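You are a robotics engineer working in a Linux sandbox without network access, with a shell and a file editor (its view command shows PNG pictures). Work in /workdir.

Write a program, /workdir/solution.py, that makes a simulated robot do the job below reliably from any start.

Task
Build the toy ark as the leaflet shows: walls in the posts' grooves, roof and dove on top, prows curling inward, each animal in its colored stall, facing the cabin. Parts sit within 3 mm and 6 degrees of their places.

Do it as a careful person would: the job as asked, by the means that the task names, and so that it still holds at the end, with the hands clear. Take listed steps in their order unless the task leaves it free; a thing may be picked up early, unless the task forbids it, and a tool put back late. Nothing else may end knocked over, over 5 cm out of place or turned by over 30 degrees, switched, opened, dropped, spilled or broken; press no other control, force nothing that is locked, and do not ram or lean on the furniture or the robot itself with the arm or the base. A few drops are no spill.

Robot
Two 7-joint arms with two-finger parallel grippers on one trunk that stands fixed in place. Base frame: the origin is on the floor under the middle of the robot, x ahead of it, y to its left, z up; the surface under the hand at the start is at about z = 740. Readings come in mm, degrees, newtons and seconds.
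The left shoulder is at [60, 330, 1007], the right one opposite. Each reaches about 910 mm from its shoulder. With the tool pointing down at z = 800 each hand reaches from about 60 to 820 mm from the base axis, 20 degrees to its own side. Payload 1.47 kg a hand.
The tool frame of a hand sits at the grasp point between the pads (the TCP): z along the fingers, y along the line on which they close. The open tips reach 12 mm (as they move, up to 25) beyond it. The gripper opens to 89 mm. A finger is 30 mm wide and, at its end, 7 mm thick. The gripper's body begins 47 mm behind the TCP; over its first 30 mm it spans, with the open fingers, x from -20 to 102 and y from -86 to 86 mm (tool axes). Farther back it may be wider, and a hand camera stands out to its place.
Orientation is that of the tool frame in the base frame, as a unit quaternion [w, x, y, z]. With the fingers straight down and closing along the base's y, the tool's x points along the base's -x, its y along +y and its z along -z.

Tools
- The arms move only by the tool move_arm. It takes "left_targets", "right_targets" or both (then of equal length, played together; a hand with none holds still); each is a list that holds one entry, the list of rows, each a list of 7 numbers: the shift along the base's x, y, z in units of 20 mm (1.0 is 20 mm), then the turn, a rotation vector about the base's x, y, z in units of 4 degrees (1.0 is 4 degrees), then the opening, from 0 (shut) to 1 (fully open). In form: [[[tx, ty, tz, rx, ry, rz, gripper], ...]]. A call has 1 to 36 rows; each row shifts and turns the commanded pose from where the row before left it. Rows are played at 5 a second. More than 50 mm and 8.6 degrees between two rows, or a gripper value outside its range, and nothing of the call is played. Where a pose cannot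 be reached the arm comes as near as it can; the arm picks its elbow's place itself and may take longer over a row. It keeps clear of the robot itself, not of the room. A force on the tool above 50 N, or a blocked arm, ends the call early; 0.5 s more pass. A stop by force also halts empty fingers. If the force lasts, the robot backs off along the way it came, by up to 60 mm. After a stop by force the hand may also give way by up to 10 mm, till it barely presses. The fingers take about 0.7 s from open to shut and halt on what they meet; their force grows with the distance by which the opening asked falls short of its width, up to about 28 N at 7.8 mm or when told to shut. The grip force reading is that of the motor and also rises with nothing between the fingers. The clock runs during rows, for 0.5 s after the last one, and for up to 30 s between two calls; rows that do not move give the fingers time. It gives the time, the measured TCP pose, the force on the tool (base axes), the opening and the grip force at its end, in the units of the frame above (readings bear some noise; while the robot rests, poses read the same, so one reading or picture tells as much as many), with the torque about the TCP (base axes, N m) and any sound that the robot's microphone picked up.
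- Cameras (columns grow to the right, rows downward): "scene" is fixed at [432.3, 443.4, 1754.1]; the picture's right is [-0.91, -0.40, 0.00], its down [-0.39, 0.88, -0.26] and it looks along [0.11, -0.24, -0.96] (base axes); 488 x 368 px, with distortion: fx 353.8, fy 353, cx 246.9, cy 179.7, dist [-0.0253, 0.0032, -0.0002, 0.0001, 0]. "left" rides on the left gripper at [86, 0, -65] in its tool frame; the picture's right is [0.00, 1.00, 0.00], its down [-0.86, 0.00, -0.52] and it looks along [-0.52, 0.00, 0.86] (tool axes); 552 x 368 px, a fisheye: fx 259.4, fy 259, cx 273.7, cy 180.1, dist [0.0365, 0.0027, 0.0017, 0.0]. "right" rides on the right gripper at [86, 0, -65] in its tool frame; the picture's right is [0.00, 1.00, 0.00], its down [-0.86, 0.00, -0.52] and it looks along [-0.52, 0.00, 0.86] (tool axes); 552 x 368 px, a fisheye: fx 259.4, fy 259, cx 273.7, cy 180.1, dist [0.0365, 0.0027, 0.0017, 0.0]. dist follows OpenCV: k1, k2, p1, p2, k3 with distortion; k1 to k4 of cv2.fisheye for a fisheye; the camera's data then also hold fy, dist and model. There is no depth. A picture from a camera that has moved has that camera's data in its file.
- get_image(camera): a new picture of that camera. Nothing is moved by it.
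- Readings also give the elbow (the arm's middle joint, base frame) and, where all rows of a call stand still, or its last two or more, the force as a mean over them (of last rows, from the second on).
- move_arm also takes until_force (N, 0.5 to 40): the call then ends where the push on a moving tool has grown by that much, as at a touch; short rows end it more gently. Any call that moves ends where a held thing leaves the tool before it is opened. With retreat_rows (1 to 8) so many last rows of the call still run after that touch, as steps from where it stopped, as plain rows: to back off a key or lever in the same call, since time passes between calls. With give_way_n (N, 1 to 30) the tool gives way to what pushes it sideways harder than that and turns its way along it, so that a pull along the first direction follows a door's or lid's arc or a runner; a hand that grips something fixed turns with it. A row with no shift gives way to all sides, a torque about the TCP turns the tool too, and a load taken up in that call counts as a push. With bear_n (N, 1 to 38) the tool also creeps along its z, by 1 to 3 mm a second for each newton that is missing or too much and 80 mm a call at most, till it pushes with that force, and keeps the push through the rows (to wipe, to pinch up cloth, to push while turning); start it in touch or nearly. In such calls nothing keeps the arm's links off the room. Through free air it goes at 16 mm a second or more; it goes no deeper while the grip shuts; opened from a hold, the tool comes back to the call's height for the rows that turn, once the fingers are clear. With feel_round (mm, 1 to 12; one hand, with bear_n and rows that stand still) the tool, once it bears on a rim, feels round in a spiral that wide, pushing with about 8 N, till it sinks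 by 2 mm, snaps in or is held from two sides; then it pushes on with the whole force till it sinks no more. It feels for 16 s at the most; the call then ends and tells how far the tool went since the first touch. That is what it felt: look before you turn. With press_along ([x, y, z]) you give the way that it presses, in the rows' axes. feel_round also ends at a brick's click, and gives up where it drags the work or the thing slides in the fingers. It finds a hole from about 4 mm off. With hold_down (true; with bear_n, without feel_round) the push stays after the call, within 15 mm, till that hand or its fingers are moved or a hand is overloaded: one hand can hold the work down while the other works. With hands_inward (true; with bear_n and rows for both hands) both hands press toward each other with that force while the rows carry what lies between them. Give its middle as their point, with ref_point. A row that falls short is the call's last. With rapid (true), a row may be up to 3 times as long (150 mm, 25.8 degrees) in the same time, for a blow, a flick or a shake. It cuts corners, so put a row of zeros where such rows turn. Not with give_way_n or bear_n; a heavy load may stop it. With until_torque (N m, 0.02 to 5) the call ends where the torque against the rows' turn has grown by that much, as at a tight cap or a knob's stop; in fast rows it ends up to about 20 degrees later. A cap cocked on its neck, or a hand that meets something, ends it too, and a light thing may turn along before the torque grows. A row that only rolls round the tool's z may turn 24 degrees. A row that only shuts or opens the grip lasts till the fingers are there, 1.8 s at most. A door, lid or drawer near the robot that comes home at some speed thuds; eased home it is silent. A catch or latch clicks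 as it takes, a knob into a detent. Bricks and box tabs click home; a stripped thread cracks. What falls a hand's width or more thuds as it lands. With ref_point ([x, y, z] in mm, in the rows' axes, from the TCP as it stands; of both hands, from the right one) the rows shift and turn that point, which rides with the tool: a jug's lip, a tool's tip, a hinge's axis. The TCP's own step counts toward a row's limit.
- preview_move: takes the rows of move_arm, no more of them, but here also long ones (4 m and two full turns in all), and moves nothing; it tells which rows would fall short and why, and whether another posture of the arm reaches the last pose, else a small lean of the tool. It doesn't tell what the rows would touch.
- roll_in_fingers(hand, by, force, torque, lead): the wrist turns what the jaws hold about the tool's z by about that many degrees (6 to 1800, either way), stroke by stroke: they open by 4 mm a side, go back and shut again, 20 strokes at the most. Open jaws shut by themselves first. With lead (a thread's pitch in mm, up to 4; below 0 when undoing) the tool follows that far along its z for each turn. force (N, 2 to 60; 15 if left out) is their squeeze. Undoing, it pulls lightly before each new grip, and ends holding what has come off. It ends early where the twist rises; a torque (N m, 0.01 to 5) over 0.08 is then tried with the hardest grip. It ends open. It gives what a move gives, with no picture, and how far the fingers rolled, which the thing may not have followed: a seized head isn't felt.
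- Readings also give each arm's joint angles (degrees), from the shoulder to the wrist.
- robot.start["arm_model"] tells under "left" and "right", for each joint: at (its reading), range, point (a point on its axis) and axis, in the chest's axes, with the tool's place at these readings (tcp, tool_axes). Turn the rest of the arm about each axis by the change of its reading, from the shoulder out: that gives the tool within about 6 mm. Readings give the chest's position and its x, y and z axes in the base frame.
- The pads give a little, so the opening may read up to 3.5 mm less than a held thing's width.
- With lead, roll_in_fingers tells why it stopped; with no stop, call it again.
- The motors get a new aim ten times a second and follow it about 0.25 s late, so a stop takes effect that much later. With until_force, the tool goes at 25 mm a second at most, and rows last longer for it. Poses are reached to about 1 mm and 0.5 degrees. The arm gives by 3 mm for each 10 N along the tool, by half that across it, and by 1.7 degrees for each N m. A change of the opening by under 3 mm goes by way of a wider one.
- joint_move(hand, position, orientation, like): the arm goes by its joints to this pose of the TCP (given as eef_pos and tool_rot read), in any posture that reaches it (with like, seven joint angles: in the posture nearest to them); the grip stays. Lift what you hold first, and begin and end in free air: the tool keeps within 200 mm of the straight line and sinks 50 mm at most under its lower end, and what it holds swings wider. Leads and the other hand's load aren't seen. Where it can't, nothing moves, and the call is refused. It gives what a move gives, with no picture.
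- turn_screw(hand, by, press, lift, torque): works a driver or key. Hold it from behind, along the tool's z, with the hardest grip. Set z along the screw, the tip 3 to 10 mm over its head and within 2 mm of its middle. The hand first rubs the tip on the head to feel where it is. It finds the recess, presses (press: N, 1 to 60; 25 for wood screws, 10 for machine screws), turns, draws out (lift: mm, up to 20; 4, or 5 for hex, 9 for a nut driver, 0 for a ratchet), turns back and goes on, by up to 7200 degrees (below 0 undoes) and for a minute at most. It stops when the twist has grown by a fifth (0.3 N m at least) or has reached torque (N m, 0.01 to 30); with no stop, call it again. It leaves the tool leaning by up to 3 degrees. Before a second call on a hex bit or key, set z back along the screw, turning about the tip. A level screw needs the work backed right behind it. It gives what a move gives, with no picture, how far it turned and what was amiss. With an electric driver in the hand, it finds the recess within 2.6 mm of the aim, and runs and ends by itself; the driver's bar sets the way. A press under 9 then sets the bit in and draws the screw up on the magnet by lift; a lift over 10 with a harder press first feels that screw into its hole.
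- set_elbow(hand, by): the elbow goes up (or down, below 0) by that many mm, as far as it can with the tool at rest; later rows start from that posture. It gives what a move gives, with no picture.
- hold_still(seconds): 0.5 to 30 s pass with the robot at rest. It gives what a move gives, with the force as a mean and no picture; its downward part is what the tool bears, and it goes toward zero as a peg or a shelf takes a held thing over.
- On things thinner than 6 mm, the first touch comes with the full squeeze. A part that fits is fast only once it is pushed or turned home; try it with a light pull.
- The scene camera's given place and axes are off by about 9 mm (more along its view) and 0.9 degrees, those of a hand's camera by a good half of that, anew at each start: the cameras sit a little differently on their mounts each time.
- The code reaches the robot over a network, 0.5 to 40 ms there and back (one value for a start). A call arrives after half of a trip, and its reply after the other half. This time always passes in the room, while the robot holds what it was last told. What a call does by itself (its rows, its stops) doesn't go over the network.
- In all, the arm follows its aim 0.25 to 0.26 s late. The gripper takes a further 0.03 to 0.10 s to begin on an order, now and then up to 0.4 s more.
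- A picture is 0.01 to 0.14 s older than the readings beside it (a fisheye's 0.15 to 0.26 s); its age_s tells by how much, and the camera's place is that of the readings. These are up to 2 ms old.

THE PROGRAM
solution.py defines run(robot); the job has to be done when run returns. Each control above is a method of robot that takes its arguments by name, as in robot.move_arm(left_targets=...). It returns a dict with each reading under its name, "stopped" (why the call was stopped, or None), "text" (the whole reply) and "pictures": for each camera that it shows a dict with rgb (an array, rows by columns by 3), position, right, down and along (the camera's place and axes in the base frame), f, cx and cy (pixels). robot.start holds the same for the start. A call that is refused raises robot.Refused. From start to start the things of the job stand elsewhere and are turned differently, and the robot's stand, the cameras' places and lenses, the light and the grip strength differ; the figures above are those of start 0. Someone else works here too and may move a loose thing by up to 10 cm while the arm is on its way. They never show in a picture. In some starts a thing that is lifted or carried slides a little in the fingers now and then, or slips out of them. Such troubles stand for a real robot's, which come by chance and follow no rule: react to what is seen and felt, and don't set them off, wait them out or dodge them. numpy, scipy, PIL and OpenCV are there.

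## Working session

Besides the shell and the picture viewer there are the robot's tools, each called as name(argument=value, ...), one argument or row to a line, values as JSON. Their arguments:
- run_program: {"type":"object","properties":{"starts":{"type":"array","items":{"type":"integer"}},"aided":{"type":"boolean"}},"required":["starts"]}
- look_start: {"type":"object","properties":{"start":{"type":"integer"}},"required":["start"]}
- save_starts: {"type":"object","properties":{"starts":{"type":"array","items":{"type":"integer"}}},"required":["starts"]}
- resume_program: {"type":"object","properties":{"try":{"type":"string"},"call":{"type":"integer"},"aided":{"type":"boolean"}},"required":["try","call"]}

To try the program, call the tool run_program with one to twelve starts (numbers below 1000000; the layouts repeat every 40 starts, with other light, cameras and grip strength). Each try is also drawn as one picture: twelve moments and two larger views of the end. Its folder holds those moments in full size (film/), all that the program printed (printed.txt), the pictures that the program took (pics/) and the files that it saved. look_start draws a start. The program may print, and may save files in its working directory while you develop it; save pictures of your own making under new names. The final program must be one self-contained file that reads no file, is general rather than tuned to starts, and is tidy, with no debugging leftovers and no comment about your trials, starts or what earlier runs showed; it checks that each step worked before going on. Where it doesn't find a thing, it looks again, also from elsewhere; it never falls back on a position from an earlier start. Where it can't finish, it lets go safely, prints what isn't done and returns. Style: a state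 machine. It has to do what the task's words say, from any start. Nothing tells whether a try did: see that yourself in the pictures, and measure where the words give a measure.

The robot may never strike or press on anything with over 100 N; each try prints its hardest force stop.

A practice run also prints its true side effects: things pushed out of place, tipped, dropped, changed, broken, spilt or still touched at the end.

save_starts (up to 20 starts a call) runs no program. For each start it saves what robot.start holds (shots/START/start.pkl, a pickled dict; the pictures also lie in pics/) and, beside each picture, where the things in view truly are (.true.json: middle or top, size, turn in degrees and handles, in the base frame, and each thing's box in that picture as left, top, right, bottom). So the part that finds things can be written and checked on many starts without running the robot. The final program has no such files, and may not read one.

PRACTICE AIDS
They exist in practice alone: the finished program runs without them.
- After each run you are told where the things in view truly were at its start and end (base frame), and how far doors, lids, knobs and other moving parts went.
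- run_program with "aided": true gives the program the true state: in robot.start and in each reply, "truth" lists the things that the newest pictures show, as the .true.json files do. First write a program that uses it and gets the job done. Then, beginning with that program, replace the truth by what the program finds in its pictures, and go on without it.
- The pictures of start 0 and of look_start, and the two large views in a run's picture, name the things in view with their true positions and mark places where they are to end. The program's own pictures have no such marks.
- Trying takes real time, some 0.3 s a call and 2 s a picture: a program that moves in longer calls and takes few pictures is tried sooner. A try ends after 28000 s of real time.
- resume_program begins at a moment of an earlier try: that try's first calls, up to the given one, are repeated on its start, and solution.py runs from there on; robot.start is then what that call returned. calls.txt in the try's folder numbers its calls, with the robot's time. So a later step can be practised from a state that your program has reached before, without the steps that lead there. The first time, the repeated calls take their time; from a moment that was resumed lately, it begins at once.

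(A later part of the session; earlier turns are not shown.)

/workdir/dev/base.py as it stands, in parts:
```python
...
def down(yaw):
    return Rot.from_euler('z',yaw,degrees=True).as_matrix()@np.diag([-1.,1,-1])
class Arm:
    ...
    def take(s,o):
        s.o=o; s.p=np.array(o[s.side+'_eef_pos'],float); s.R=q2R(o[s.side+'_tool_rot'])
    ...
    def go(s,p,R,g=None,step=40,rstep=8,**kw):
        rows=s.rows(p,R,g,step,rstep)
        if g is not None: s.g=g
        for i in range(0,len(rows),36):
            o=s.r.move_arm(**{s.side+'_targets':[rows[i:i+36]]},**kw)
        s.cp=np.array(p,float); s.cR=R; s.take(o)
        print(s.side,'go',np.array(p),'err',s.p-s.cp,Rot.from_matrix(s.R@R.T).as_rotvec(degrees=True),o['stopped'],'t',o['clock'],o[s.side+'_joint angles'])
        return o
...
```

```bash
cd /workdir && ls -R runs/004_start0 | head -80; cut -c1-1500 runs/004_start0/printed.txt; cat runs/004_start0/calls.txt | cut -c1-300
```

```text
runs/004_start0:
calls.txt
film
film.png
pics
printed.txt
solution.py

runs/004_start0/film:
00_0s.png
01_0s.png
02_0s.png
03_6s.png
04_6s.png
05_6s.png
06_6s.png
07_6s.png
08_6s.png
09_10s.png
10_10s.png
11_10s.png

runs/004_start0/pics:
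000_left.json
000_left.png
000_right.json
000_right.png
000_scene.json
000_scene.png
002_left.json
002_left.png
004_left.json
004_left.png
006_left.json
006_left.png
009_left.json
009_left.png
011_left.json
011_left.png
013_left.json
013_left.png
015_left.json
015_left.png
left go [ 777.28  270.   1083.54] err [-23.28   2.3   -2.24] [-0.34  0.19 -0.03] None t 3.1 [173.8, -57.6, -116.2, 22.3, -56.8, 99.7, -165.6]
clock: 3.1
left_eef_pos: [754.0, 272.3, 1081.3]
left_tool_rot: [0.099, 0.0, 0.995, -0.003]
left_force: [0.1, 0.0, 0.8]
left_wrist_torque: [0.0, 0.0, 0.0]
left_gripper_width: 88.9
left_gripper_force: 0.0
left_joint angles: [173.8, -57.6, -116.2, 22.3, -56.8, 99.7, -165.6]
left_elbow: [321.0, 309.4, 1145.0]
left hand out of reach, approached as far as the arm can: row 10 (row 10: joint 1 at its end (1 is at the shoulder); short by 22.0 mm and 0.0 degrees)
right_eef_pos: [382.3, -84.9, 1090.5]
right_tool_rot: [0.0, 0.0, 1.0, 0.0]
right_force: [0.5, -0.3, -1.0]
right_wrist_torque: [-0.03, 0.0, 0.02]
right_gripper_width: 88.8
right_gripper_force: 0.1
right_joint angles: [46.6, -14.3, -8.0, 111.5, -2.0, 82.7, -140.9]
right_elbow: [51.2, -350.9, 1303.7]
left joints allow a turn about the tool's z of: [10.0, -340.0]
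chest position: [0.1, -0.0, 1007.1]
chest axes: [[1.0, 0.0, 0.0], [0.0, 1.0, 0.0], [0.0, 0.0, 1.0]]
dict_keys(['stopped', 'text', 'clock', 'left_eef_pos', 'left_tool_rot', 'left_force', 'left_wrist_torque', 'left_gripper_width', 'left_gripper_force', 'left_joint angles', 'left_elbow', 'left hand out of reach, approached as far as the arm can', 'right_eef_pos', 'right_tool_rot', 'right_force', 'right_wrist_torque', 'right_gripper_width', 'right_gripper_force', 'right_joint angles', 'right_elbow', "left joints allow a turn about the tool's z of", 'chest position', 'chest axes', 'truth', 'pictures']) dict_keys([])
2.6019699573516846 taken dict_keys(['stopped', 'text', 'taken', 'truth', 'pictures'])
[{'name': 'ark hull', 'centre': [717.0, 163.0, 767.0], 'size': [400.0, 144.0, 54.0], 'yaw': -86.0, 'tilt': 0, 'foot_top_z': [740.0, 794.0]}, {'name': 'grooved post', 'centre': [526.0, 426.0, 783.0], 'size': [20.0, 20.0, 86.0], 'yaw': -112.0, 'tilt': 0, 'foot_top_z': [740.0, 826.0]}, {'name': 'grooved post', 'centre': [447.0, 457.0, 783.0], 'size': [20.0, 20.0, 86.0], 'yaw': 28.0, 'tilt': 0, 'foot_top_z': [740.0, 826.0]}, {'name': 'grooved post', 'centre': [537.0, 522.0, 783.0], 'size': [20.0, 20.0, 86.0], 'yaw': 14.0, 'tilt': 0, 'foot_top_z': [740.0, 826.0]}, {'name': 'grooved post', 'centre': [543.0, 475.0, 783.0], 'size': [20.0, 20.0, 86.0], 'yaw': 65.0, 'tilt': 0, 'foot_top_z': [740.0, 826.0]}, {'name': 'door wall', 'centre': [675.0, 446.0, 782.0], 'size': [98.0, 6.0, 71.0], 'yaw': 0.0, 'tilt': 0, 'foot_top_z': [746.0, 817.0]}, {'name': 'window wall', 'centre': [675.0, 522.0, 782.0], 'size': [98.0, 6.0, 71.0], 'yaw': 0.0, 'tilt': 0, 'foot_top_z': [746.0, 817.0]}, {'name': 'end wall', 'centre': [675.0, 484.0, 782.0], 'size': [60.0, 6.0, 71.0], 'yaw': 0.0, 'tilt': 0, 'foot_top_z':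 [746.0, 817.0]}, {'name': 'end wall', 'centre': [675.0, 408.0, 782.0], 'size': [60.0, 6.0, 71.0], 'yaw': 0.0, 'tilt': 0, 'foot_top_z': [746.0, 817.0]}, {'name': 'ark roof', 'centre': [772.0, -160.0, 765.0], 'size': [138.0, 104.0, 50.0], 'yaw': 130.0, 'tilt': 0, 'foot_top_z': [740.0, 790.0]}, {'name': 'curled prow', 'centre': [487.0, -199.0, 781.0], 'size': [22.0, 14.0, 69.0], 'yaw': -90.0, 'tilt': 
left go [ 872.7  400.  1027.2] err [-104.4 -106.    44.8] [-0.21  6.51 -0.15] None t 3.9 [172.2, -58.9, -116.5, 22.0, -57.1, 97.0, -167.8]
left go [ 872.7  270.  1027.2] err [-106.2  -18.2   42.5] [-0.11  6.16 -0.02] None t 4.9 [175.2, -58.2, -118.8, 23.8, -55.5, 95.8, -163.7]
left go [ 872.7  140.  1027.2] err [-108.5   90.6   42.9] [-0.13  5.93  0.09] None t 5.7 [176.4, -57.9, -118.6, 24.9, -55.9, 95.4, -161.4]
left go [831.84 140.   924.63] err [-107.94   91.3    44.67] [-0.21  5.76 -0.15] None t 6.9 [146.0, -57.0, -101.9, 73.7, -62.2, 79.3, -143.4]
left go [831.84 270.   924.63] err [-105.24   89.     42.97] [-0.42  5.87 -0.3 ] None t 8.2 [132.8, -58.3, -99.7, 75.3, -61.7, 78.6, -154.6]
left go [831.84 400.   924.63] err [-107.14   88.5    42.97] [-0.42  5.88 -0.3 ] None t 9.6 [125.4, -61.1, -99.8, 68.6, -61.7, 80.4, -168.0]
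1 3.1 s move_arm
2 3.1 s get_image
3 3.9 s move_arm
4 3.9 s get_image
5 4.9 s move_arm
6 5.0 s get_image
7 5.7 s move_arm
8 5.7 s get_image
9 6.9 s move_arm
10 6.9 s get_image
11 8.2 s move_arm
12 8.2 s get_image
13 9.6 s move_arm
14 9.6 s get_image
```

View /workdir/runs/004_start0/film.png

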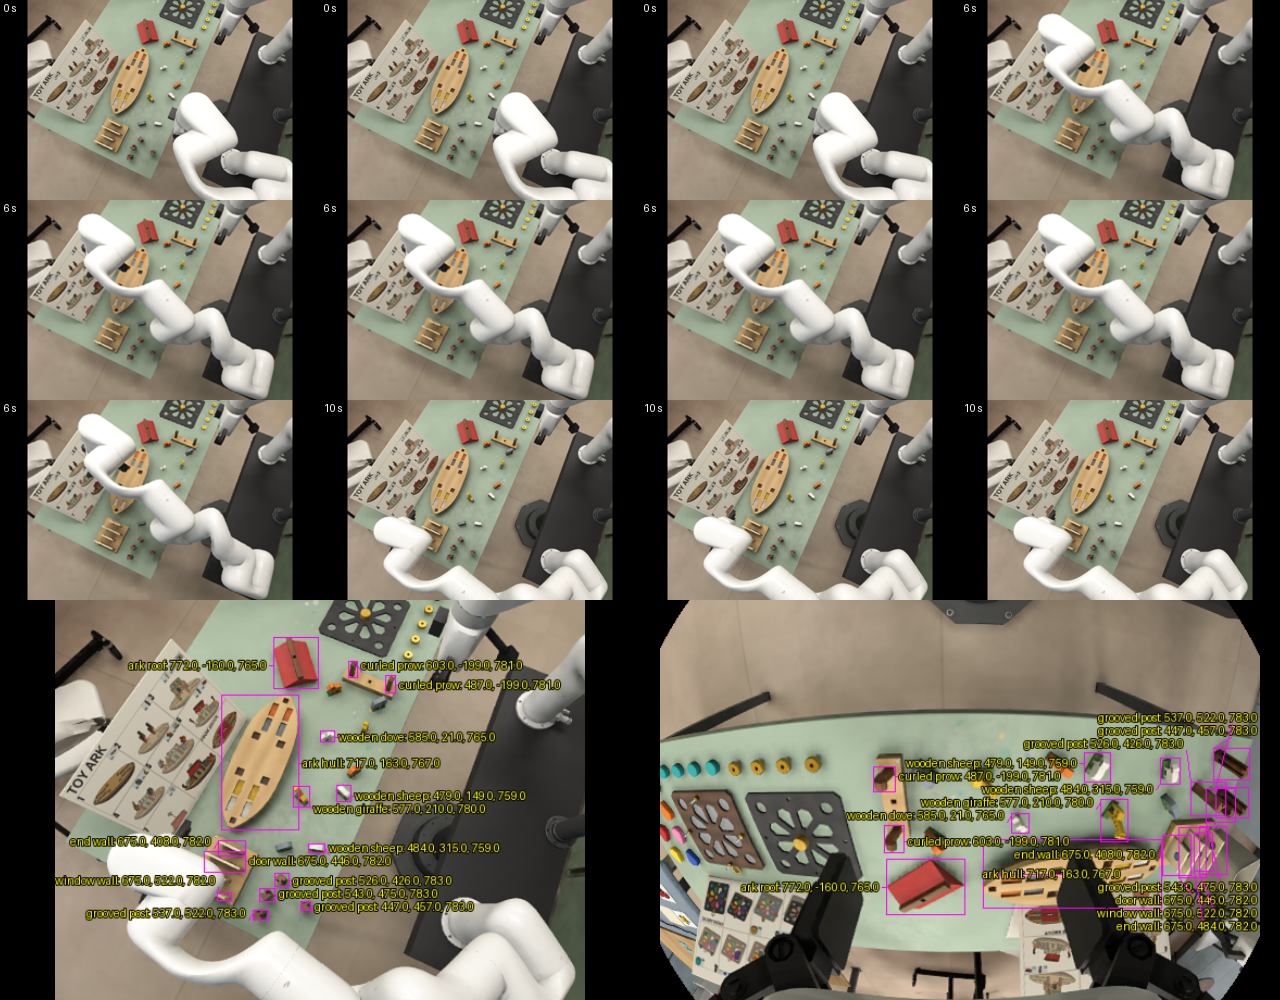

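```bash
cd /workdir && cat > tools/mont.py <<'E'
import sys,cv2,numpy as np
# mont.py out cols scale [rot180] files...
out,cols,s=sys.argv[1],int(sys.argv[2]),float(sys.argv[3]); fs=sys.argv[4:]
rot=fs[0]=='rot'
if rot: fs=fs[1:]
ims=[]
for f in fs:
    im=cv2.imread(f)
    if rot: im=im[::-1,::-1]
    im=cv2.resize(im,None,fx=s,fy=s,interpolation=cv2.INTER_CUBIC if s>1 else cv2.INTER_AREA)
    cv2.putText(im,'/'.join(f.split('/')[-3::2])[-34:],(4,14),0,0.45,(0,255,255),1); ims.append(im)
h=max(i.shape[0] for i in ims); w=max(i.shape[1] for i in ims)
M=np.zeros((h*((len(ims)+cols-1)//cols),w*cols,3),np.uint8)
for k,i in enumerate(ims): M[k//cols*h:k//cols*h+i.shape[0],k%cols*w:k%cols*w+i.shape[1]]=i
cv2.imwrite(out,M)
E
python3 tools/mont.py view/a.png 2 1.5 rot runs/004_start0/pics/{002,009,011,013}_left.png
```

```text
(no output)
```

View /workdir/view/a.png

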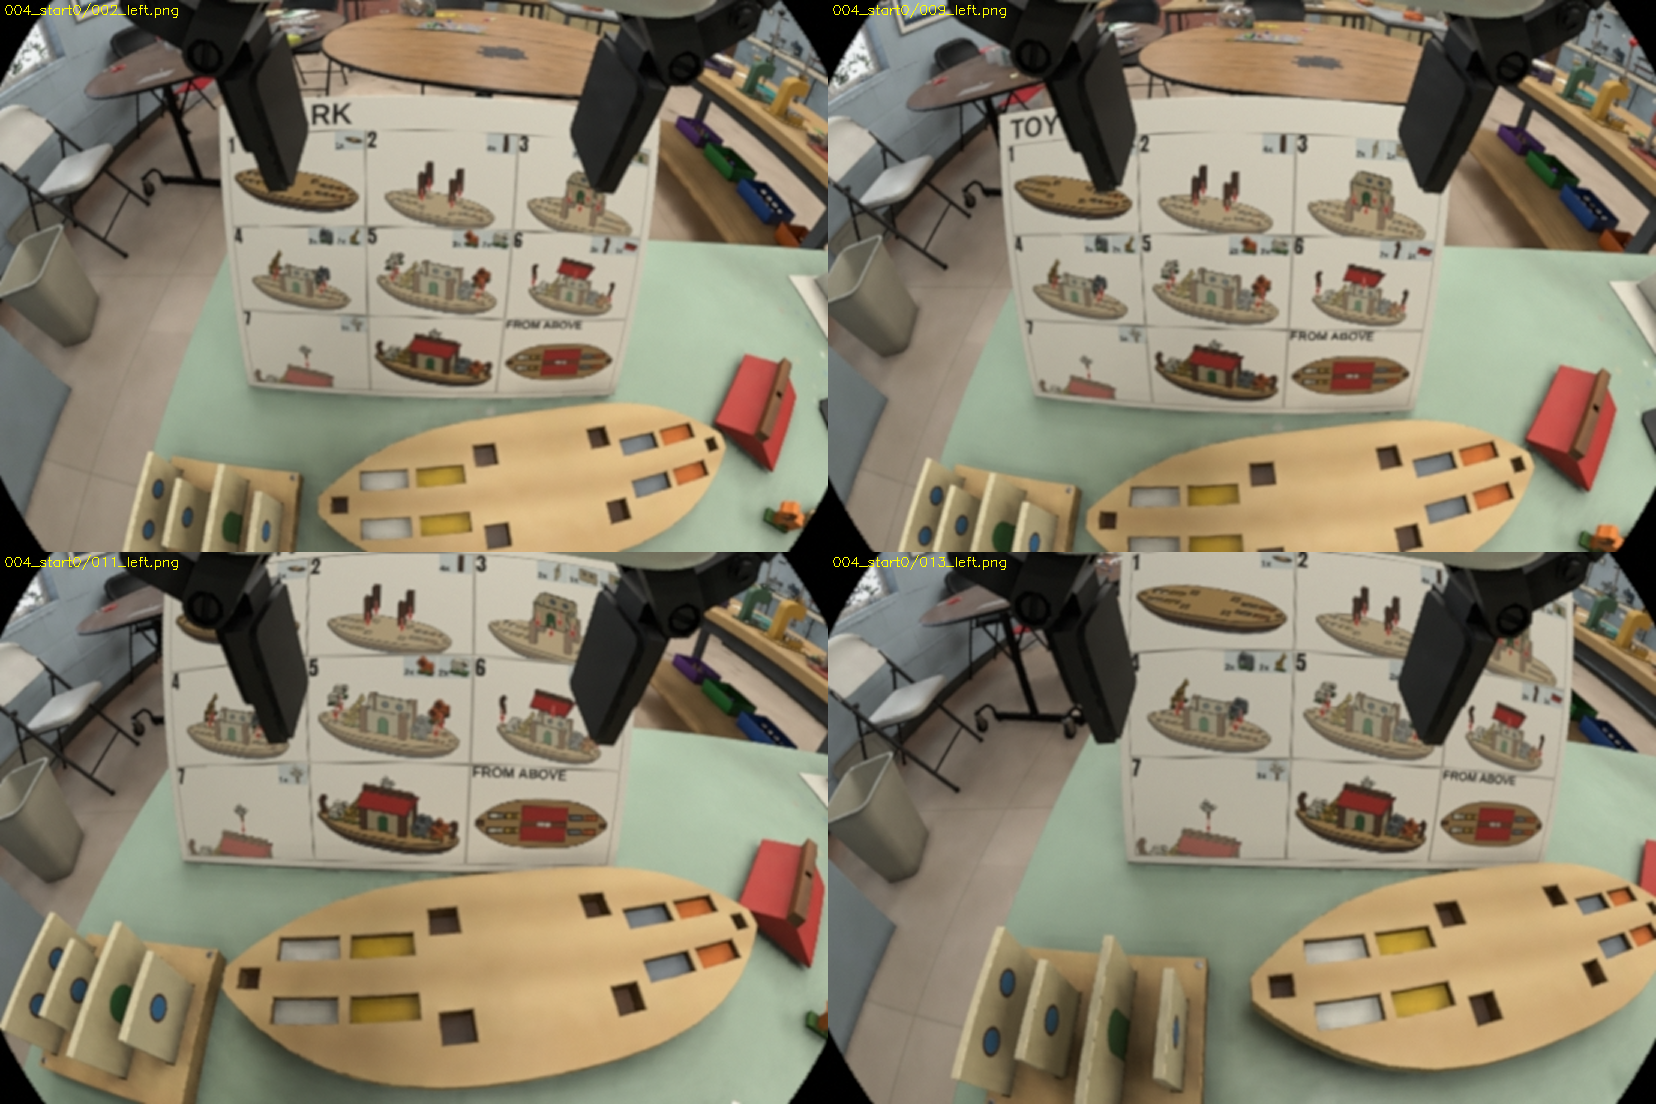

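```bash
cd /workdir && cat > dev/kin.py <<'E'
def rotm(a,t):
    K=np.array([[0,-a[2],a[1]],[a[2],0,-a[0]],[-a[1],a[0],0]])
    return np.eye(3)+np.sin(t)*K+(1-np.cos(t))*K@K
class Kin:
    def __init__(s,start,side):
        m=start['arm_model'][side]; c=np.array(start['chest position'])
        s.q0=np.array(m['at']); s.P=np.array(m['point'])+c; s.A=np.array(m['axis']); s.A/=np.linalg.norm(s.A,axis=1)[:,None]
        s.tcp=np.array(m['tcp'])+c; s.R0=np.array(m['tool_axes']).T; s.lim=np.array(m['range'])
    def fk(s,q):
        R=np.eye(3); t=np.zeros(3); P=[];A=[]
        for i in range(7):
            P.append(R@s.P[i]+t); A.append(R@s.A[i])
            r=rotm(s.A[i],np.radians(q[i]-s.q0[i])); t=t+R@(s.P[i]-r@s.P[i]); R=R@r
        return R@s.tcp+t,R@s.R0,np.array(P),np.array(A)
    def ik(s,p,R,q,w=np.ones(7),it=100):
        q=np.array(q,float)
        for _ in range(it):
            x,Rx,P,A=s.fk(q)
            e=np.r_[(p-x)/300,Rot.from_matrix(R@Rx.T).as_rotvec()]
            if np.linalg.norm(e)<1e-5: break
            J=np.vstack([np.cross(A,x-P).T/300,A.T])*w
            d=w*(J.T@np.linalg.solve(J@J.T+1e-4*np.eye(6),e)); d*=min(1,0.3/np.abs(d).max())
            q=np.clip(q+np.degrees(d),s.lim[:,0],s.lim[:,1])
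        return q,np.linalg.norm(e)*300
def R2q(R):
    q=Rot.from_matrix(R).as_quat(); return [float(q[3]),float(q[0]),float(q[1]),float(q[2])]
E
cat dev/base.py dev/kin.py > /tmp/t.py; cat >> /tmp/t.py <<'E'
for n in (0,1,5):
  st=pickle.load(open(f'/workdir/shots/{n}/start.pkl','rb'))
  for side in ('left','right'):
    k=Kin(st,side); x,R,P,A=k.fk(np.zeros(7)); print(side,x,R.ravel()); 
    if n==0: print(P,A,k.lim.ravel())
k=Kin(st,'left')
print(k.ik(np.array([550,330,1000.]),down(90),[0,0,0,90,0,90,0],w=np.array([1,1,0,1,1,1,1])))
print(k.ik(np.array([550,330,1000.]),down(180),[0,0,0,90,0,90,0],w=np.array([1,1,0,1,1,1,1])))
k=Kin(st,'right')
print(k.ik(np.array([550,-330,1000.]),down(90),[0,0,0,90,0,90,0],w=np.array([1,1,0,1,1,1,1])))
print(k.ik(np.array([550,-330,1000.]),down(180),[0,0,0,90,0,90,0],w=np.array([1,1,0,1,1,1,1])))
E
python3 /tmp/t.py
```

```text
left [ -41.02  330.   1889.33] [-1. -0.  0.  0. -1.  0.  0.  0.  1.]
[[  60.1   330.   1007.1 ]
 [  60.1   330.   1007.1 ]
 [  60.07  330.   1300.11]
 [ 112.6   329.93 1300.07]
 [  35.04  329.99 1642.52]
 [  35.04  329.99 1642.52]
 [ -41.01  329.96 1739.53]] [[ 0.  0. -1.]
 [-0.  1.  0.]
 [-0. -0. -1.]
 [ 0.  1. -0.]
 [ 0. -0. -1.]
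 [ 0.  1. -0.]
 [-0. -0. -1.]] [-175.  175. -116.  118. -175.  175.   -3.  181. -175.  175.  -95.  178. -175.  175.]
right [ -40.69 -329.96 1889.49] [-1. -0.  0.  0. -1.  0.  0.  0.  1.]
[[  60.1  -330.   1007.1 ]
 [  60.1  -330.   1007.1 ]
 [  60.12 -329.94 1300.11]
 [ 112.64 -330.03 1300.14]
 [  35.2  -330.   1642.66]
 [  35.2  -330.   1642.66]
 [ -40.76 -329.96 1739.69]] [[ 0.  0.  1.]
 [ 0.  1.  0.]
 [ 0.  0.  1.]
 [ 0.  1. -0.]
 [ 0.  0.  1.]
 [ 0.  1.  0.]
 [ 0.  0.  1.]] [-175.  175. -116.  118. -175.  175.   -3.  181. -175.  175.  -95.  178. -175.  175.]
left [ -40.79  330.12 1889.32] [-1. -0.  0.  0. -1. -0.  0. -0.  1.]
right [ -40.86 -329.96 1889.41] [-1. -0. -0.  0. -1. -0. -0. -0.  1.]
left [ -40.82  329.85 1889.09] [-1.  0.  0. -0. -1. -0.  0. -0.  1.]
right [ -40.83 -330.05 1889.24] [-1.  0.  0. -0. -1.  0.  0.  0.  1.]
(array([ -0.01,   2.73,   0.  , 108.26,  -0.  ,  69.01, -90.  ]), np.float64(1.7948499171610745e-05))
(array([ -0.01,   2.73,   0.  , 108.26,  -0.  ,  69.01,  -0.01]), np.float64(2.1705430379177377e-06))
(array([  0.  ,   2.72,   0.  , 108.26,  -0.  ,  69.01,  90.01]), np.float64(1.810750351142715e-05))
(array([  0.  ,   2.71,   0.  , 108.27,  -0.  ,  69.01,   0.01]), np.float64(2.163743819075817e-06))
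```

```bash
cd /workdir && cat > dev/e2.py <<'E'
def run(robot):
    t0=time.time()
    for side,sg in (('left',1),('right',-1)):
        A=Arm(robot,side); k=Kin(robot.start,side)
        p=np.array([520,sg*330,1020.]); R=down(180)
        q,e=k.ik(p,R,[0,0,0,90,0,90,0],w=np.array([1,1,0,1,1,1,1]))
        t=time.time()
        o=robot.joint_move(hand=side,position=list(p),orientation=R2q(R),like=list(q))
        print(q,time.time()-t); print(o['text'])
        A.take(o); A.cp=p; A.cR=R
        for (x,y,z,yaw) in [(520,330,950,180),(700,330,950,180),(770,330,950,180),(450,330,950,180),(450,500,950,90),(450,0,950,90),(450,-200,950,90),(650,0,950,90),(650,0,950,270),(450,330,950,270),(450,330,950,180),(520,330,1020,180)]:
            R=down(yaw)
            if abs(Rot.from_matrix(R@A.cR.T).magnitude()-np.pi)<0.1: A.go(A.cp,down(180))
            t=time.time(); o=A.go([x,sg*y,z],R); 
            print('   ',round(time.time()-t,2),o[side+'_elbow'],k.fk(o[side+'_joint angles'])[0]-A.p,[l for l in o['text'].split('\n') if 'reach' in l or 'allow' in l])
            if np.linalg.norm(A.p-A.cp)>3: A.cp=A.p.copy(); A.cR=A.R
    o=robot.preview_move(left_targets=[[[20,0,0,0,0,0,1]]]); print(o)
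    o=robot.preview_move(left_targets=[[[5,0,0,0,0,0,1]]]); print(o)
    o=robot.preview_move(left_targets=[[[5,0,0,0,0,0,1],[0,0,0,0,0,50,1]]]); print(o)
    print(t0,time.time())
E
cat dev/base.py dev/kin.py dev/e2.py > solution.py
```

```text
(no output)
```

run_program(
  starts=[0,1,2],
)

```text
start 0: the program ran to its end; ended at 67 s after 31 calls; force stops 0; side effects: none; picture: runs/005_start0/film.png
truly, at the start (base frame, mm): ark hull middle [717.0, 163.0, 767.0], turned -86.0 degrees; grooved post middle [526.0, 426.0, 783.0], turned -112.0 degrees; grooved post middle [447.0, 457.0, 783.0], turned 28.0 degrees; grooved post middle [537.0, 522.0, 783.0], turned 14.0 degrees; grooved post middle [543.0, 475.0, 783.0], turned 65.0 degrees; door wall middle [675.0, 446.0, 782.0], turned 0.0 degrees; window wall middle [675.0, 522.0, 782.0], turned 0.0 degrees; end wall middle [675.0, 484.0, 782.0], turned 0.0 degrees; end wall middle [675.0, 408.0, 782.0], turned 0.0 degrees; ark roof middle [772.0, -160.0, 765.0], turned 130.0 degrees; curled prow middle [487.0, -199.0, 781.0], turned -90.0 degrees; curled prow middle [603.0, -199.0, 781.0], turned -90.0 degrees; wooden dove middle [585.0, 21.0, 765.0], turned 42.0 degrees; wooden sheep middle [484.0, 315.0, 759.0], turned -165.0 degrees; wooden sheep middle [479.0, 149.0, 759.0], turned 159.0 degrees; wooden giraffe middle [577.0, 210.0, 780.0], turned -21.0 degrees
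truly, at the end (base frame, mm): ark hull middle [717.0, 163.0, 767.0], turned -86.0 degrees; grooved post middle [526.0, 426.0, 783.0], turned -112.0 degrees; grooved post middle [447.0, 457.0, 783.0], turned 28.0 degrees; grooved post middle [537.0, 522.0, 783.0], turned 14.0 degrees; grooved post middle [543.0, 475.0, 783.0], turned 65.0 degrees; door wall middle [675.0, 446.0, 782.0], turned 0.0 degrees; window wall middle [675.0, 522.0, 782.0], turned 0.0 degrees; end wall middle [675.0, 484.0, 782.0], turned 0.0 degrees; end wall middle [675.0, 408.0, 782.0], turned 0.0 degrees; ark roof middle [772.0, -160.0, 765.0], turned 130.0 degrees; curled prow middle [487.0, -199.0, 781.0], turned -90.0 degrees; curled prow middle [603.0, -199.0, 781.0], turned -90.0 degrees; wooden dove middle [585.0, 21.0, 765.0], turned 42.0 degrees; wooden sheep middle [484.0, 315.0, 759.0], turned -165.0 degrees; wooden sheep middle [479.0, 149.0, 759.0], turned 159.0 degrees; wooden giraffe middle [577.0, 210.0, 780.0], turned -21.0 degrees
.4, -339.9, 1305.0] [ 0.5  -0.02  0.57] ["right joints allow a turn about the tool's z of: [110.0, -240.0]"]
right go [450   0 950] err [ 0.  -1.7 -1.3] [-0.08  0.08 -0.16] None t 48.1 [15.3, 9.5, 26.4, 109.6, -4.8, 62.0, 133.7]
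    2.88 [145.9, -278.9, 1289.8] [-0.2   0.48 -0.14] ["right joints allow a turn about the tool's z of: [40.0, -340.0]"]
right go [450 200 950] err [ 1.6 -0.9 -1.6] [ 0.08 -0.08 -0.16] None t 50.4 [39.4, 42.8, 24.7, 61.7, -16.9, 78.6, 151.5]
    2.95 [225.3, -165.0, 1191.3] [-0.45  0.56  0.27] ["right joints allow a turn about the tool's z of: [30.0, -340.0]"]
right go [650   0 950] err [ 0.2 -0.9 -2.6] [ 0.08 -0.08 -0.16] None t 53.2 [20.0, 47.9, 18.8, 51.9, -14.0, 82.0, 125.0]
    2.34 [289.0, -228.9, 1166.4] [-0.14  0.32 -0.78] ["right joints allow a turn about the tool's z of: [50.0, -310.0]"]
right go [650.   0. 950.] err [ 0.4 -0.8 -0.7] [0. 0. 0.] None t 56.2 [13.8, 50.8, 33.5, 50.2, -25.4, 84.8, 38.9]
right go [650   0 950] err [-0.4 -1.   0.2] [-0.08 -0.08  0.  ] None t 59.1 [8.7, 53.9, 46.8, 50.2, -36.2, 87.2, -47.2]
    2.6 [310.2, -252.8, 1152.5] [ 0.08  0.4  -0.18] ["right joints allow a turn about the tool's z of: [230.0, -130.0]"]
right go [ 450 -330  950] err [-1.6 -1.9 -0.4] [-0.   -0.16 -0.32] None t 61.7 [-52.9, -22.3, 48.3, 134.4, 18.8, 62.0, -105.6]
    2.99 [44.4, -245.1, 1292.1] [ 0.46 -0.05  0.22] ["right joints allow a turn about the tool's z of: [320.0, -80.0]"]
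right go [ 450 -330  950] err [ 0.1 -1.  -1.2] [0.   0.11 0.  ] None t 64.6 [-71.9, -34.2, 62.9, 132.7, 32.6, 68.2, -27.0]
    2.56 [62.6, -175.1, 1263.5] [0.35 0.21 0.09] ["right joints allow a turn about the tool's z of: [230.0, -170.0]"]
right go [ 520 -330 1020] err [-1.   1.4 -1. ] [0.   0.11 0.  ] None t 66.5 [-88.2, -24.6, 76.3, 111.2, 24.5, 76.4, -19.3]
    2.12 [107.3, -220.1, 1279.2] [ 0.03 -0.36  0.07] ["right joints allow a turn about the tool's z of: [220.0, -170.0]"]
{'stopped': None, 'text': 'left hand would fall short: row 1 (row 1: the arm is stretched; short by 189.0 mm and 0.0 degrees; no clear posture reaches the last pose from here)', 'left hand would fall short': 'row 1 (row 1: the arm is stretched; short by 189.0 mm and 0.0 degrees; no clear posture reaches the last pose from here)', 'pictures': {}}
{'stopped': None, 'text': 'every row is in reach', 'every row is in reach': '', 'pictures': {}}
{'stopped': None, 'text': 'every row is in reach', 'every row is in reach': '', 'pictures': {}}
1797877691.2751336 1797877763.2908676

start 1: the program ran to its end; ended at 66 s after 31 calls; force stops 0; side effects: none; picture: runs/005_start1/film.png
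truly, at the start (base frame, mm): ark hull middle [681.0, -45.0, 767.0], turned -78.0 degrees; grooved post middle [440.0, 218.0, 783.0], turned -85.0 degrees; grooved post middle [478.0, 286.0, 783.0], turned 2.0 degrees; grooved post middle [480.0, 228.0, 783.0], turned -21.0 degrees; grooved post middle [535.0, 271.0, 783.0], turned 84.0 degrees; door wall middle [675.0, 246.0, 782.0], turned 0.0 degrees; window wall middle [675.0, 322.0, 782.0], turned 0.0 degrees; end wall middle [675.0, 284.0, 782.0], turned 0.0 degrees; end wall middle [675.0, 208.0, 782.0], turned 0.0 degrees; ark roof middle [803.0, -363.0, 765.0], turned -8.0 degrees; curled prow middle [487.0, -399.0, 781.0], turned -90.0 degrees; curled prow middle [603.0, -399.0, 781.0], turned -90.0 degrees; wooden dove middle [546.0, -297.0, 765.0], turned -7.0 degrees; wooden sheep middle [463.0, 172.0, 759.0], turned 23.0 degrees; wooden sheep middle [494.0, -181.0, 759.0], turned -90.0 degrees; wooden giraffe middle [531.0, -238.0, 780.0], turned 159.0 degrees
truly, at the end (base frame, mm): ark hull middle [681.0, -45.0, 767.0], turned -78.0 degrees; grooved post middle [440.0, 218.0, 783.0], turned -85.0 degrees; grooved post middle [478.0, 286.0, 783.0], turned 2.0 degrees; grooved post middle [480.0, 228.0, 783.0], turned -21.0 degrees; grooved post middle [535.0, 271.0, 783.0], turned 84.0 degrees; door wall middle [675.0, 246.0, 782.0], turned 0.0 degrees; window wall middle [675.0, 322.0, 782.0], turned 0.0 degrees; end wall middle [675.0, 284.0, 782.0], turned 0.0 degrees; end wall middle [675.0, 208.0, 782.0], turned 0.0 degrees; ark roof middle [803.0, -363.0, 765.0], turned -8.0 degrees; curled prow middle [487.0, -399.0, 781.0], turned -90.0 degrees; curled prow middle [603.0, -399.0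, 781.0], turned -90.0 degrees; wooden dove middle [546.0, -297.0, 765.0], turned -7.0 degrees; wooden sheep middle [463.0, 172.0, 759.0], turned 23.0 degrees; wooden sheep middle [494.0, -181.0, 759.0], turned -90.0 degrees; wooden giraffe middle [531.0, -238.0, 780.0], turned 159.0 degrees
.3, -339.3, 1305.0] [-0.03 -0.58  0.12] ["right joints allow a turn about the tool's z of: [110.0, -240.0]"]
right go [450   0 950] err [0.4 1.4 2.1] [-0.16  0.   -0.16] None t 49.5 [10.9, 10.3, 31.5, 108.6, -6.1, 62.9, 134.9]
    2.7 [152.0, -285.5, 1285.2] [-0.18  0.11 -0.3 ] ["right joints allow a turn about the tool's z of: [40.0, -340.0]"]
right go [450 200 950] err [-1.6  0.1 -1.1] [-0.16  0.   -0.16] None t 51.0 [37.7, 43.4, 28.3, 61.5, -19.4, 79.4, 152.9]
    2.13 [231.7, -165.8, 1188.2] [0.19 0.29 0.89] ["right joints allow a turn about the tool's z of: [30.0, -340.0]"]
right go [650   0 950] err [-2.9  1.5 -1.1] [0.08 0.24 0.  ] None t 53.1 [17.5, 48.5, 24.7, 51.9, -18.2, 82.9, 126.8]
    1.82 [291.6, -234.8, 1166.2] [-0.37  0.61 -0.87] ["right joints allow a turn about the tool's z of: [50.0, -310.0]"]
right go [647.1   1.5 948.9] err [ 3.  -1.8  2. ] [ 0.    0.11 -0.11] None t 56.2 [12.3, 51.8, 37.6, 49.7, -28.7, 85.7, 40.2]
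right go [650   0 950] err [ 3.4 -1.8  2.1] [0.16 0.32 0.32] None t 59.1 [8.9, 55.8, 49.2, 47.1, -38.4, 89.3, -47.8]
    3.34 [310.1, -250.1, 1143.8] [-0.52  0.61  0.26] ["right joints allow a turn about the tool's z of: [230.0, -130.0]"]
right go [ 450 -330  950] err [-0.8  0.3  0.9] [ 0.16 -0.16 -0.4 ] None t 61.8 [-110.6, 32.9, 119.0, 133.1, -31.0, 67.3, -63.9]
    2.44 [57.1, -474.4, 1269.7] [0.55 0.21 0.28] ["right joints allow a turn about the tool's z of: [260.0, -130.0]"]
right go [ 450 -330  950] err [-0.7  1.   0.5] [-0.11  0.11 -0.23] None t 64.7 [-127.3, 21.9, 131.8, 134.0, -18.4, 62.3, 15.6]
    3.11 [41.4, -416.1, 1292.9] [0.22 0.06 0.1 ] ["right joints allow a turn about the tool's z of: [170.0, -220.0]"]
right go [ 520 -330 1020] err [0.7 1.9 1.1] [-0.11  0.11 -0.34] None t 65.8 [-121.7, 5.9, 124.3, 111.6, -5.3, 71.9, 4.7]
    0.94 [94.4, -354.8, 1301.1] [ 0.37 -0.68 -0.2 ] ["right joints allow a turn about the tool's z of: [170.0, -220.0]"]
{'stopped': None, 'text': 'left hand would fall short: row 1 (row 1: the arm is stretched; short by 187.0 mm and 0.0 degrees; no clear posture reaches the last pose from here)', 'left hand would fall short': 'row 1 (row 1: the arm is stretched; short by 187.0 mm and 0.0 degrees; no clear posture reaches the last pose from here)', 'pictures': {}}
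{'stopped': None, 'text': 'every row is in reach', 'every row is in reach': '', 'pictures': {}}
{'stopped': None, 'text': 'every row is in reach', 'every row is in reach': '', 'pictures': {}}
1797877685.190375 1797877754.5877066

start 2: the program ran to its end; ended at 67 s after 31 calls; force stops 0; side effects: none; picture: runs/005_start2/film.png
truly, at the start (base frame, mm): ark hull middle [699.0, -13.0, 767.0], turned -87.0 degrees; grooved post middle [482.0, 364.0, 783.0], turned -91.0 degrees; grooved post middle [531.0, 233.0, 783.0], turned 14.0 degrees; grooved post middle [569.0, 378.0, 783.0], turned 14.0 degrees; grooved post middle [475.0, 323.0, 783.0], turned 65.0 degrees; door wall middle [675.0, 296.0, 782.0], turned 0.0 degrees; window wall middle [675.0, 372.0, 782.0], turned 0.0 degrees; end wall middle [675.0, 334.0, 782.0], turned 0.0 degrees; end wall middle [675.0, 258.0, 782.0], turned 0.0 degrees; ark roof middle [735.0, -331.0, 765.0], turned 157.0 degrees; curled prow middle [487.0, -349.0, 781.0], turned -90.0 degrees; curled prow middle [603.0, -349.0, 781.0], turned -90.0 degrees; wooden dove middle [523.0, -398.0, 765.0], turned 162.0 degrees; wooden sheep middle [567.0, 174.0, 759.0], turned -167.0 degrees; wooden sheep middle [566.0, -276.0, 759.0], turned 55.0 degrees; wooden giraffe middle [527.0, 284.0, 780.0], turned -107.0 degrees
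truly, at the end (base frame, mm): ark hull middle [699.0, -13.0, 767.0], turned -87.0 degrees; grooved post middle [482.0, 364.0, 783.0], turned -91.0 degrees; grooved post middle [531.0, 233.0, 783.0], turned 14.0 degrees; grooved post middle [569.0, 378.0, 783.0], turned 14.0 degrees; grooved post middle [475.0, 323.0, 783.0], turned 65.0 degrees; door wall middle [675.0, 296.0, 782.0], turned 0.0 degrees; window wall middle [675.0, 372.0, 782.0], turned 0.0 degrees; end wall middle [675.0, 334.0, 782.0], turned 0.0 degrees; end wall middle [675.0, 258.0, 782.0], turned 0.0 degrees; ark roof middle [735.0, -331.0, 765.0], turned 157.0 degrees; curled prow middle [487.0, -349.0, 781.0], turned -90.0 degrees; curled prow middle [603.0, -349.0, 781.0], turned -90.0 degrees; wooden dove middle [523.0, -398.0, 765.0], turned 162.0 degrees; wooden sheep middle [567.0, 174.0, 759.0], turned -167.0 degrees; wooden sheep middle [566.0, -276.0, 759.0], turned 55.0 degrees; wooden giraffe middle [527.0, 284.0, 780.0], turned -107.0 degrees
0, -339.9, 1306.3] [-0.23  0.4  -0.35] ["right joints allow a turn about the tool's z of: [110.0, -240.0]"]
right go [450   0 950] err [-0.9  1.7  0.2] [0.16 0.16 0.  ] None t 49.1 [10.8, 10.0, 31.5, 109.2, -5.7, 62.2, 134.5]
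    2.68 [147.9, -284.3, 1286.2] [-0.    0.13  0.5 ] ["right joints allow a turn about the tool's z of: [40.0, -340.0]"]
right go [450 200 950] err [1.8 0.3 1.5] [0.16 0.16 0.  ] None t 50.6 [37.8, 43.9, 28.1, 60.4, -19.2, 79.8, 152.4]
    2.38 [228.7, -164.0, 1186.2] [-0.44  0.37 -0.48] ["right joints allow a turn about the tool's z of: [30.0, -340.0]"]
right go [650   0 950] err [-0.7  1.5 -1.1] [0.49 0.16 0.08] None t 52.7 [17.4, 48.8, 24.6, 51.3, -17.9, 82.8, 126.3]
    1.97 [296.2, -232.6, 1161.0] [-0.11 -0.04 -0.18] ["right joints allow a turn about the tool's z of: [50.0, -310.0]"]
right go [650.   0. 950.] err [ 1.5  2.1 -0.6] [0.23 0.23 0.  ] None t 55.6 [12.9, 52.5, 37.1, 48.5, -28.4, 86.0, 39.8]
right go [650   0 950] err [ 1.6  2.1 -0.7] [-0.08  0.24  0.32] None t 58.5 [9.7, 55.9, 48.3, 47.0, -38.1, 89.1, -47.6]
    3.28 [313.5, -247.7, 1142.5] [-0.43  0.28 -0.22] ["right joints allow a turn about the tool's z of: [230.0, -130.0]"]
right go [ 450 -330  950] err [ 3.3  0.5 -0.2] [-0.08  0.24  0.08] None t 61.8 [-108.2, 32.7, 117.0, 132.1, -31.4, 67.8, -64.1]
    2.74 [61.4, -475.4, 1269.6] [-0.14  0.9  -0.23] ["right joints allow a turn about the tool's z of: [260.0, -130.0]"]
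right go [ 450 -330  950] err [-1.8  1.7 -0.1] [ 0.    0.23 -0.34] None t 64.7 [-126.8, 22.2, 131.4, 134.1, -18.6, 62.4, 16.0]
    3.07 [46.3, -419.2, 1287.9] [0.38 0.12 0.37] ["right joints allow a turn about the tool's z of: [170.0, -220.0]"]
right go [ 520 -330 1020] err [-3.4  1.1  0.4] [ 0.    0.23 -0.11] None t 66.6 [-121.4, 7.4, 124.4, 112.5, -6.4, 71.9, 5.4]
    1.58 [94.3, -361.9, 1299.0] [-0.   -0.45  0.25] ["right joints allow a turn about the tool's z of: [170.0, -220.0]"]
{'stopped': None, 'text': 'left hand would fall short: row 1 (row 1: the arm is stretched; short by 188.0 mm and 0.0 degrees; no clear posture reaches the last pose from here)', 'left hand would fall short': 'row 1 (row 1: the arm is stretched; short by 188.0 mm and 0.0 degrees; no clear posture reaches the last pose from here)', 'pictures': {}}
{'stopped': None, 'text': 'every row is in reach', 'every row is in reach': '', 'pictures': {}}
{'stopped': None, 'text': 'every row is in reach', 'every row is in reach': '', 'pictures': {}}
1797877691.1828601 1797877760.222955
```

```bash
cd /workdir; ls runs; cat runs/*5_start0/printed.txt; tail -n1 runs/*/printed.txt | cut -c1-100
```

```text
002_start1
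004_start0
005_start0
005_start1
005_start2
[ -0.02  -3.49   0.   112.13   0.    71.36  -0.01] 3.3711636066436768
clock: 3.5
left_eef_pos: [520.2, 330.3, 1019.8]
left_tool_rot: [0.001, 1.0, 0.002, 0.0]
left_force: [0.2, 0.0, 0.7]
left_wrist_torque: [0.01, 0.01, 0.0]
left_gripper_width: 88.9
left_gripper_force: 0.0
left_joint angles: [2.4, -3.5, -2.5, 112.1, 0.0, 71.3, 0.2]
left_elbow: [93.0, 329.4, 1303.0]
right_eef_pos: [382.3, -85.0, 1090.5]
right_tool_rot: [0.0, 0.0, 1.0, 0.0]
right_force: [0.5, -0.4, -1.0]
right_wrist_torque: [-0.02, 0.0, 0.02]
right_gripper_width: 88.8
right_gripper_force: 0.1
right_joint angles: [46.6, -14.3, -8.0, 111.5, -2.0, 82.7, -140.9]
right_elbow: [51.2, -350.9, 1303.7]
chest position: [0.1, -0.0, 1007.1]
chest axes: [[1.0, 0.0, 0.0], [0.0, 1.0, 0.0], [0.0, 0.0, 1.0]]
left go [520 330 950] err [-0.2  0.9 -0.1] [-0.11 -0.11  0.  ] None t 4.3 [2.3, -0.9, -2.5, 120.9, 0.1, 59.9, -0.2]
    0.94 [107.7, 329.6, 1300.2] [0.03 0.23 0.22] ["left joints allow a turn about the tool's z of: [170.0, -170.0]"]
left go [700 330 950] err [-1.4  2.6 -0.8] [-0.11  0.    0.11] None t 6.0 [1.2, 35.3, -2.2, 70.7, 1.5, 74.0, -0.9]
    1.51 [273.1, 330.2, 1214.0] [ 0.32 -0.46  0.21] ["left joints allow a turn about the tool's z of: [190.0, -190.0]"]
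left go [770 330 950] err [-12.5  -0.6   0.5] [-0.11 -0.34  0.  ] None t 7.1 [0.4, 61.8, -1.8, 24.7, 1.7, 93.2, -0.3]
    1.95 [343.3, 327.1, 1100.2] [0.06 0.12 0.76] ['left hand out of reach, approached as far as the arm can: row 2 (row 2: the arm is stretched; short by 13.0 mm and 0.0 degrees)', "left joints allow a turn about the tool's z of: [180.0, -180.0]"]
left go [450 330 950] err [-0.7  0.2  1. ] [0.23 0.23 0.11] None t 9.6 [-0.5, -14.1, 0.6, 134.5, -0.1, 59.8, 0.2]
    2.33 [39.3, 330.4, 1306.0] [ 0.16 -0.43 -0.43] ["left joints allow a turn about the tool's z of: [180.0, -180.0]"]
left go [450 500 950] err [ 0.4 -0.9 -1.4] [ 0.16 -0.   -0.16] None t 12.5 [-0.9, -7.8, -21.7, 128.0, -3.4, 59.3, -110.8]
    2.57 [68.2, 347.5, 1304.1] [-0.12 -0.32  0.29] ["left joints allow a turn about the tool's z of: [60.0, -290.0]"]
left go [450   0 950] err [ 0.5 -2.8 -1.7] [ 0.16 -0.    0.16] None t 17.1 [154.5, -29.7, -102.4, 107.2, -31.3, 69.2, -27.3]
    6.06 [223.7, 348.8, 1257.4] [ 0.37  0.28 -0.2 ] ["left joints allow a turn about the tool's z of: [170.0, -30.0]"]
left go [ 450 -200  950] err [  0.2 178.   -1. ] [ 0.08 -0.08  0.  ] None t 18.2 [156.6, -44.3, -94.2, 102.8, -45.5, 78.0, -17.3]
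    1.27 [271.4, 362.5, 1212.8] [-0.28 -0.28  0.16] ['left hand out of reach, approached as far as the arm can: row 1 (row 1: the arm would meet the other arm; short by 20.0 mm and 0.0 degrees)', "left joints allow a turn about the tool's z of: [170.0, 0.0]"]
left go [650   0 950] err [-26.1  -1.5  -1. ] [-0.   -0.16  0.  ] None t 20.3 [175.4, -68.5, -91.3, 59.8, -70.8, 99.5, -33.5]
    2.8 [335.2, 299.7, 1112.7] [-0.09 -0.28 -0.02] ['left hand out of reach, approached as far as the arm can: row 6 (row 6: joint 1 at its end (1 is at the shoulder); short by 27.0 mm and 0.0 degrees)', "left joints allow a turn about the tool's z of: [140.0, -210.0]"]
left go [623.9  -1.5 949. ] err [-0.1  0.9  1. ] [-0.   -0.23 -0.11] None t 23.3 [175.2, -68.9, -90.3, 59.8, -71.6, 100.0, 56.5]
left go [650   0 950] err [-25.3  -0.3   0.1] [  0.18  -0.18 -89.54] None t 24.0 [175.3, -68.9, -90.4, 59.5, -71.6, 100.0, 56.8]
    1.54 [336.6, 300.6, 1111.6] [0.76 0.32 0.61] ['left hand out of reach, approached as far as the arm can: row 1 (row 1: joint 1 at its end (1 is at the shoulder); short by 2.0 mm and 7.0 degrees)', "left joints allow a turn about the tool's z of: [230.0, -120.0]"]
left go [450 330 950] err [-1.2 -0.2  0.5] [-0.08 -0.41  0.32] None t 26.9 [93.6, -70.9, -65.2, 129.3, -59.8, 95.4, 139.0]
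    2.97 [123.0, 594.4, 1125.8] [0.25 0.01 0.12] ["left joints allow a turn about the tool's z of: [320.0, -70.0]"]
left go [450 330 950] err [-0.5 -0.9  1. ] [-0.11 -0.11 -0.23] None t 29.9 [100.9, -83.8, -61.7, 127.7, -66.9, 107.8, 53.7]
    2.64 [160.2, 602.9, 1062.1] [ 0.02  0.37 -0.09] ["left joints allow a turn about the tool's z of: [230.0, -160.0]"]
left go [ 520  330 1020] err [-0.8 -2.4 -0.4] [-0.11  0.11  0.  ] None t 31.0 [113.2, -74.3, -61.4, 105.9, -65.3, 111.6, 48.0]
    1.95 [209.7, 564.4, 1111.8] [0.15 0.2  0.68] ["left joints allow a turn about the tool's z of: [230.0, -160.0]"]
[  0.    -3.48   0.   112.1   -0.    71.37  -0.  ] 3.0928080081939697
clock: 34.4
left_eef_pos: [518.8, 327.6, 1019.6]
left_tool_rot: [0.0, 1.0, 0.0, 0.0]
left_force: [-0.5, 0.2, 0.6]
left_wrist_torque: [0.02, -0.01, 0.03]
left_gripper_width: 88.9
left_gripper_force: 0.0
left_joint angles: [113.1, -74.3, -61.4, 106.1, -65.3, 111.5, 48.1]
left_elbow: [210.7, 566.3, 1113.3]
right_eef_pos: [520.3, -330.0, 1020.2]
right_tool_rot: [-0.001, 1.0, -0.001, -0.001]
right_force: [0.3, -0.7, 0.3]
right_wrist_torque: [-0.03, 0.01, -0.03]
right_gripper_width: 88.8
right_gripper_force: 0.0
right_joint angles: [12.1, -3.3, -11.8, 111.8, -0.7, 71.6, 0.7]
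right_elbow: [95.6, -333.3, 1300.9]
chest position: [0.1, -0.0, 1007.1]
chest axes: [[1.0, 0.0, 0.0], [0.0, 1.0, 0.0], [0.0, 0.0, 1.0]]
right go [ 520 -330  950] err [ 0.4 -1.1 -0.4] [0.   0.23 0.  ] None t 35.3 [11.7, -0.5, -11.8, 120.4, -0.1, 60.3, -0.1]
    0.94 [114.0, -330.7, 1300.0] [0.22 0.08 0.21] ["right joints allow a turn about the tool's z of: [170.0, -170.0]"]
right go [ 700 -330  950] err [ 1.2  0.6 -0.8] [0.   0.11 0.  ] None t 37.6 [6.8, 36.4, -10.4, 69.4, 6.4, 74.9, -3.3]
    2.89 [275.5, -314.5, 1210.4] [-0.3  -0.27  0.19] ["right joints allow a turn about the tool's z of: [190.0, -180.0]"]
right go [ 770 -330  950] err [-13.2   1.1   0.1] [-0.   -0.11  0.11] None t 38.7 [1.7, 63.4, -8.2, 22.0, 7.4, 94.7, -1.4]
    1.25 [344.8, -328.6, 1092.9] [0.03 0.12 0.2 ] ['right hand out of reach, approached as far as the arm can: row 2 (row 2: the arm is stretched; short by 14.0 mm and 0.0 degrees)', "right joints allow a turn about the tool's z of: [180.0, -180.0]"]
right go [ 450 -330  950] err [ 1.5 -2.4 -0.3] [0.   0.11 0.  ] None t 42.0 [5.5, -13.8, -5.5, 134.3, -1.5, 59.6, 0.9]
    2.79 [42.2, -337.4, 1305.5] [-0.42  0.22 -0.01] ["right joints allow a turn about the tool's z of: [180.0, -180.0]"]
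right go [ 450 -500  950] err [ 1.7 -1.5 -0.7] [ 0.16 -0.16 -0.16] None t 44.9 [-12.6, -7.0, -10.8, 127.5, -1.2, 59.2, 67.5]
    3.11 [73.4, -339.9, 1305.0] [ 0.5  -0.02  0.57] ["right joints allow a turn about the tool's z of: [110.0, -240.0]"]
right go [450   0 950] err [ 0.  -1.7 -1.3] [-0.08  0.08 -0.16] None t 48.1 [15.3, 9.5, 26.4, 109.6, -4.8, 62.0, 133.7]
    2.88 [145.9, -278.9, 1289.8] [-0.2   0.48 -0.14] ["right joints allow a turn about the tool's z of: [40.0, -340.0]"]
right go [450 200 950] err [ 1.6 -0.9 -1.6] [ 0.08 -0.08 -0.16] None t 50.4 [39.4, 42.8, 24.7, 61.7, -16.9, 78.6, 151.5]
    2.95 [225.3, -165.0, 1191.3] [-0.45  0.56  0.27] ["right joints allow a turn about the tool's z of: [30.0, -340.0]"]
right go [650   0 950] err [ 0.2 -0.9 -2.6] [ 0.08 -0.08 -0.16] None t 53.2 [20.0, 47.9, 18.8, 51.9, -14.0, 82.0, 125.0]
    2.34 [289.0, -228.9, 1166.4] [-0.14  0.32 -0.78] ["right joints allow a turn about the tool's z of: [50.0, -310.0]"]
right go [650.   0. 950.] err [ 0.4 -0.8 -0.7] [0. 0. 0.] None t 56.2 [13.8, 50.8, 33.5, 50.2, -25.4, 84.8, 38.9]
right go [650   0 950] err [-0.4 -1.   0.2] [-0.08 -0.08  0.  ] None t 59.1 [8.7, 53.9, 46.8, 50.2, -36.2, 87.2, -47.2]
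    2.6 [310.2, -252.8, 1152.5] [ 0.08  0.4  -0.18] ["right joints allow a turn about the tool's z of: [230.0, -130.0]"]
right go [ 450 -330  950] err [-1.6 -1.9 -0.4] [-0.   -0.16 -0.32] None t 61.7 [-52.9, -22.3, 48.3, 134.4, 18.8, 62.0, -105.6]
    2.99 [44.4, -245.1, 1292.1] [ 0.46 -0.05  0.22] ["right joints allow a turn about the tool's z of: [320.0, -80.0]"]
right go [ 450 -330  950] err [ 0.1 -1.  -1.2] [0.   0.11 0.  ] None t 64.6 [-71.9, -34.2, 62.9, 132.7, 32.6, 68.2, -27.0]
    2.56 [62.6, -175.1, 1263.5] [0.35 0.21 0.09] ["right joints allow a turn about the tool's z of: [230.0, -170.0]"]
right go [ 520 -330 1020] err [-1.   1.4 -1. ] [0.   0.11 0.  ] None t 66.5 [-88.2, -24.6, 76.3, 111.2, 24.5, 76.4, -19.3]
    2.12 [107.3, -220.1, 1279.2] [ 0.03 -0.36  0.07] ["right joints allow a turn about the tool's z of: [220.0, -170.0]"]
{'stopped': None, 'text': 'left hand would fall short: row 1 (row 1: the arm is stretched; short by 189.0 mm and 0.0 degrees; no clear posture reaches the last pose from here)', 'left hand would fall short': 'row 1 (row 1: the arm is stretched; short by 189.0 mm and 0.0 degrees; no clear posture reaches the last pose from here)', 'pictures': {}}
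{'stopped': None, 'text': 'every row is in reach', 'every row is in reach': '', 'pictures': {}}
{'stopped': None, 'text': 'every row is in reach', 'every row is in reach': '', 'pictures': {}}
1797877691.2751336 1797877763.2908676
==> runs/004_start0/printed.txt <==
left go [831.84 400.   924.63] err [-107.14   88.5    42.97] [-0.42  5.88 -0.3 ] None t 9.6 [125.4, 

==> runs/005_start0/printed.txt <==
1797877691.2751336 1797877763.2908676

==> runs/005_start1/printed.txt <==
1797877685.190375 1797877754.5877066

==> runs/005_start2/printed.txt <==
1797877691.1828601 1797877760.222955
```

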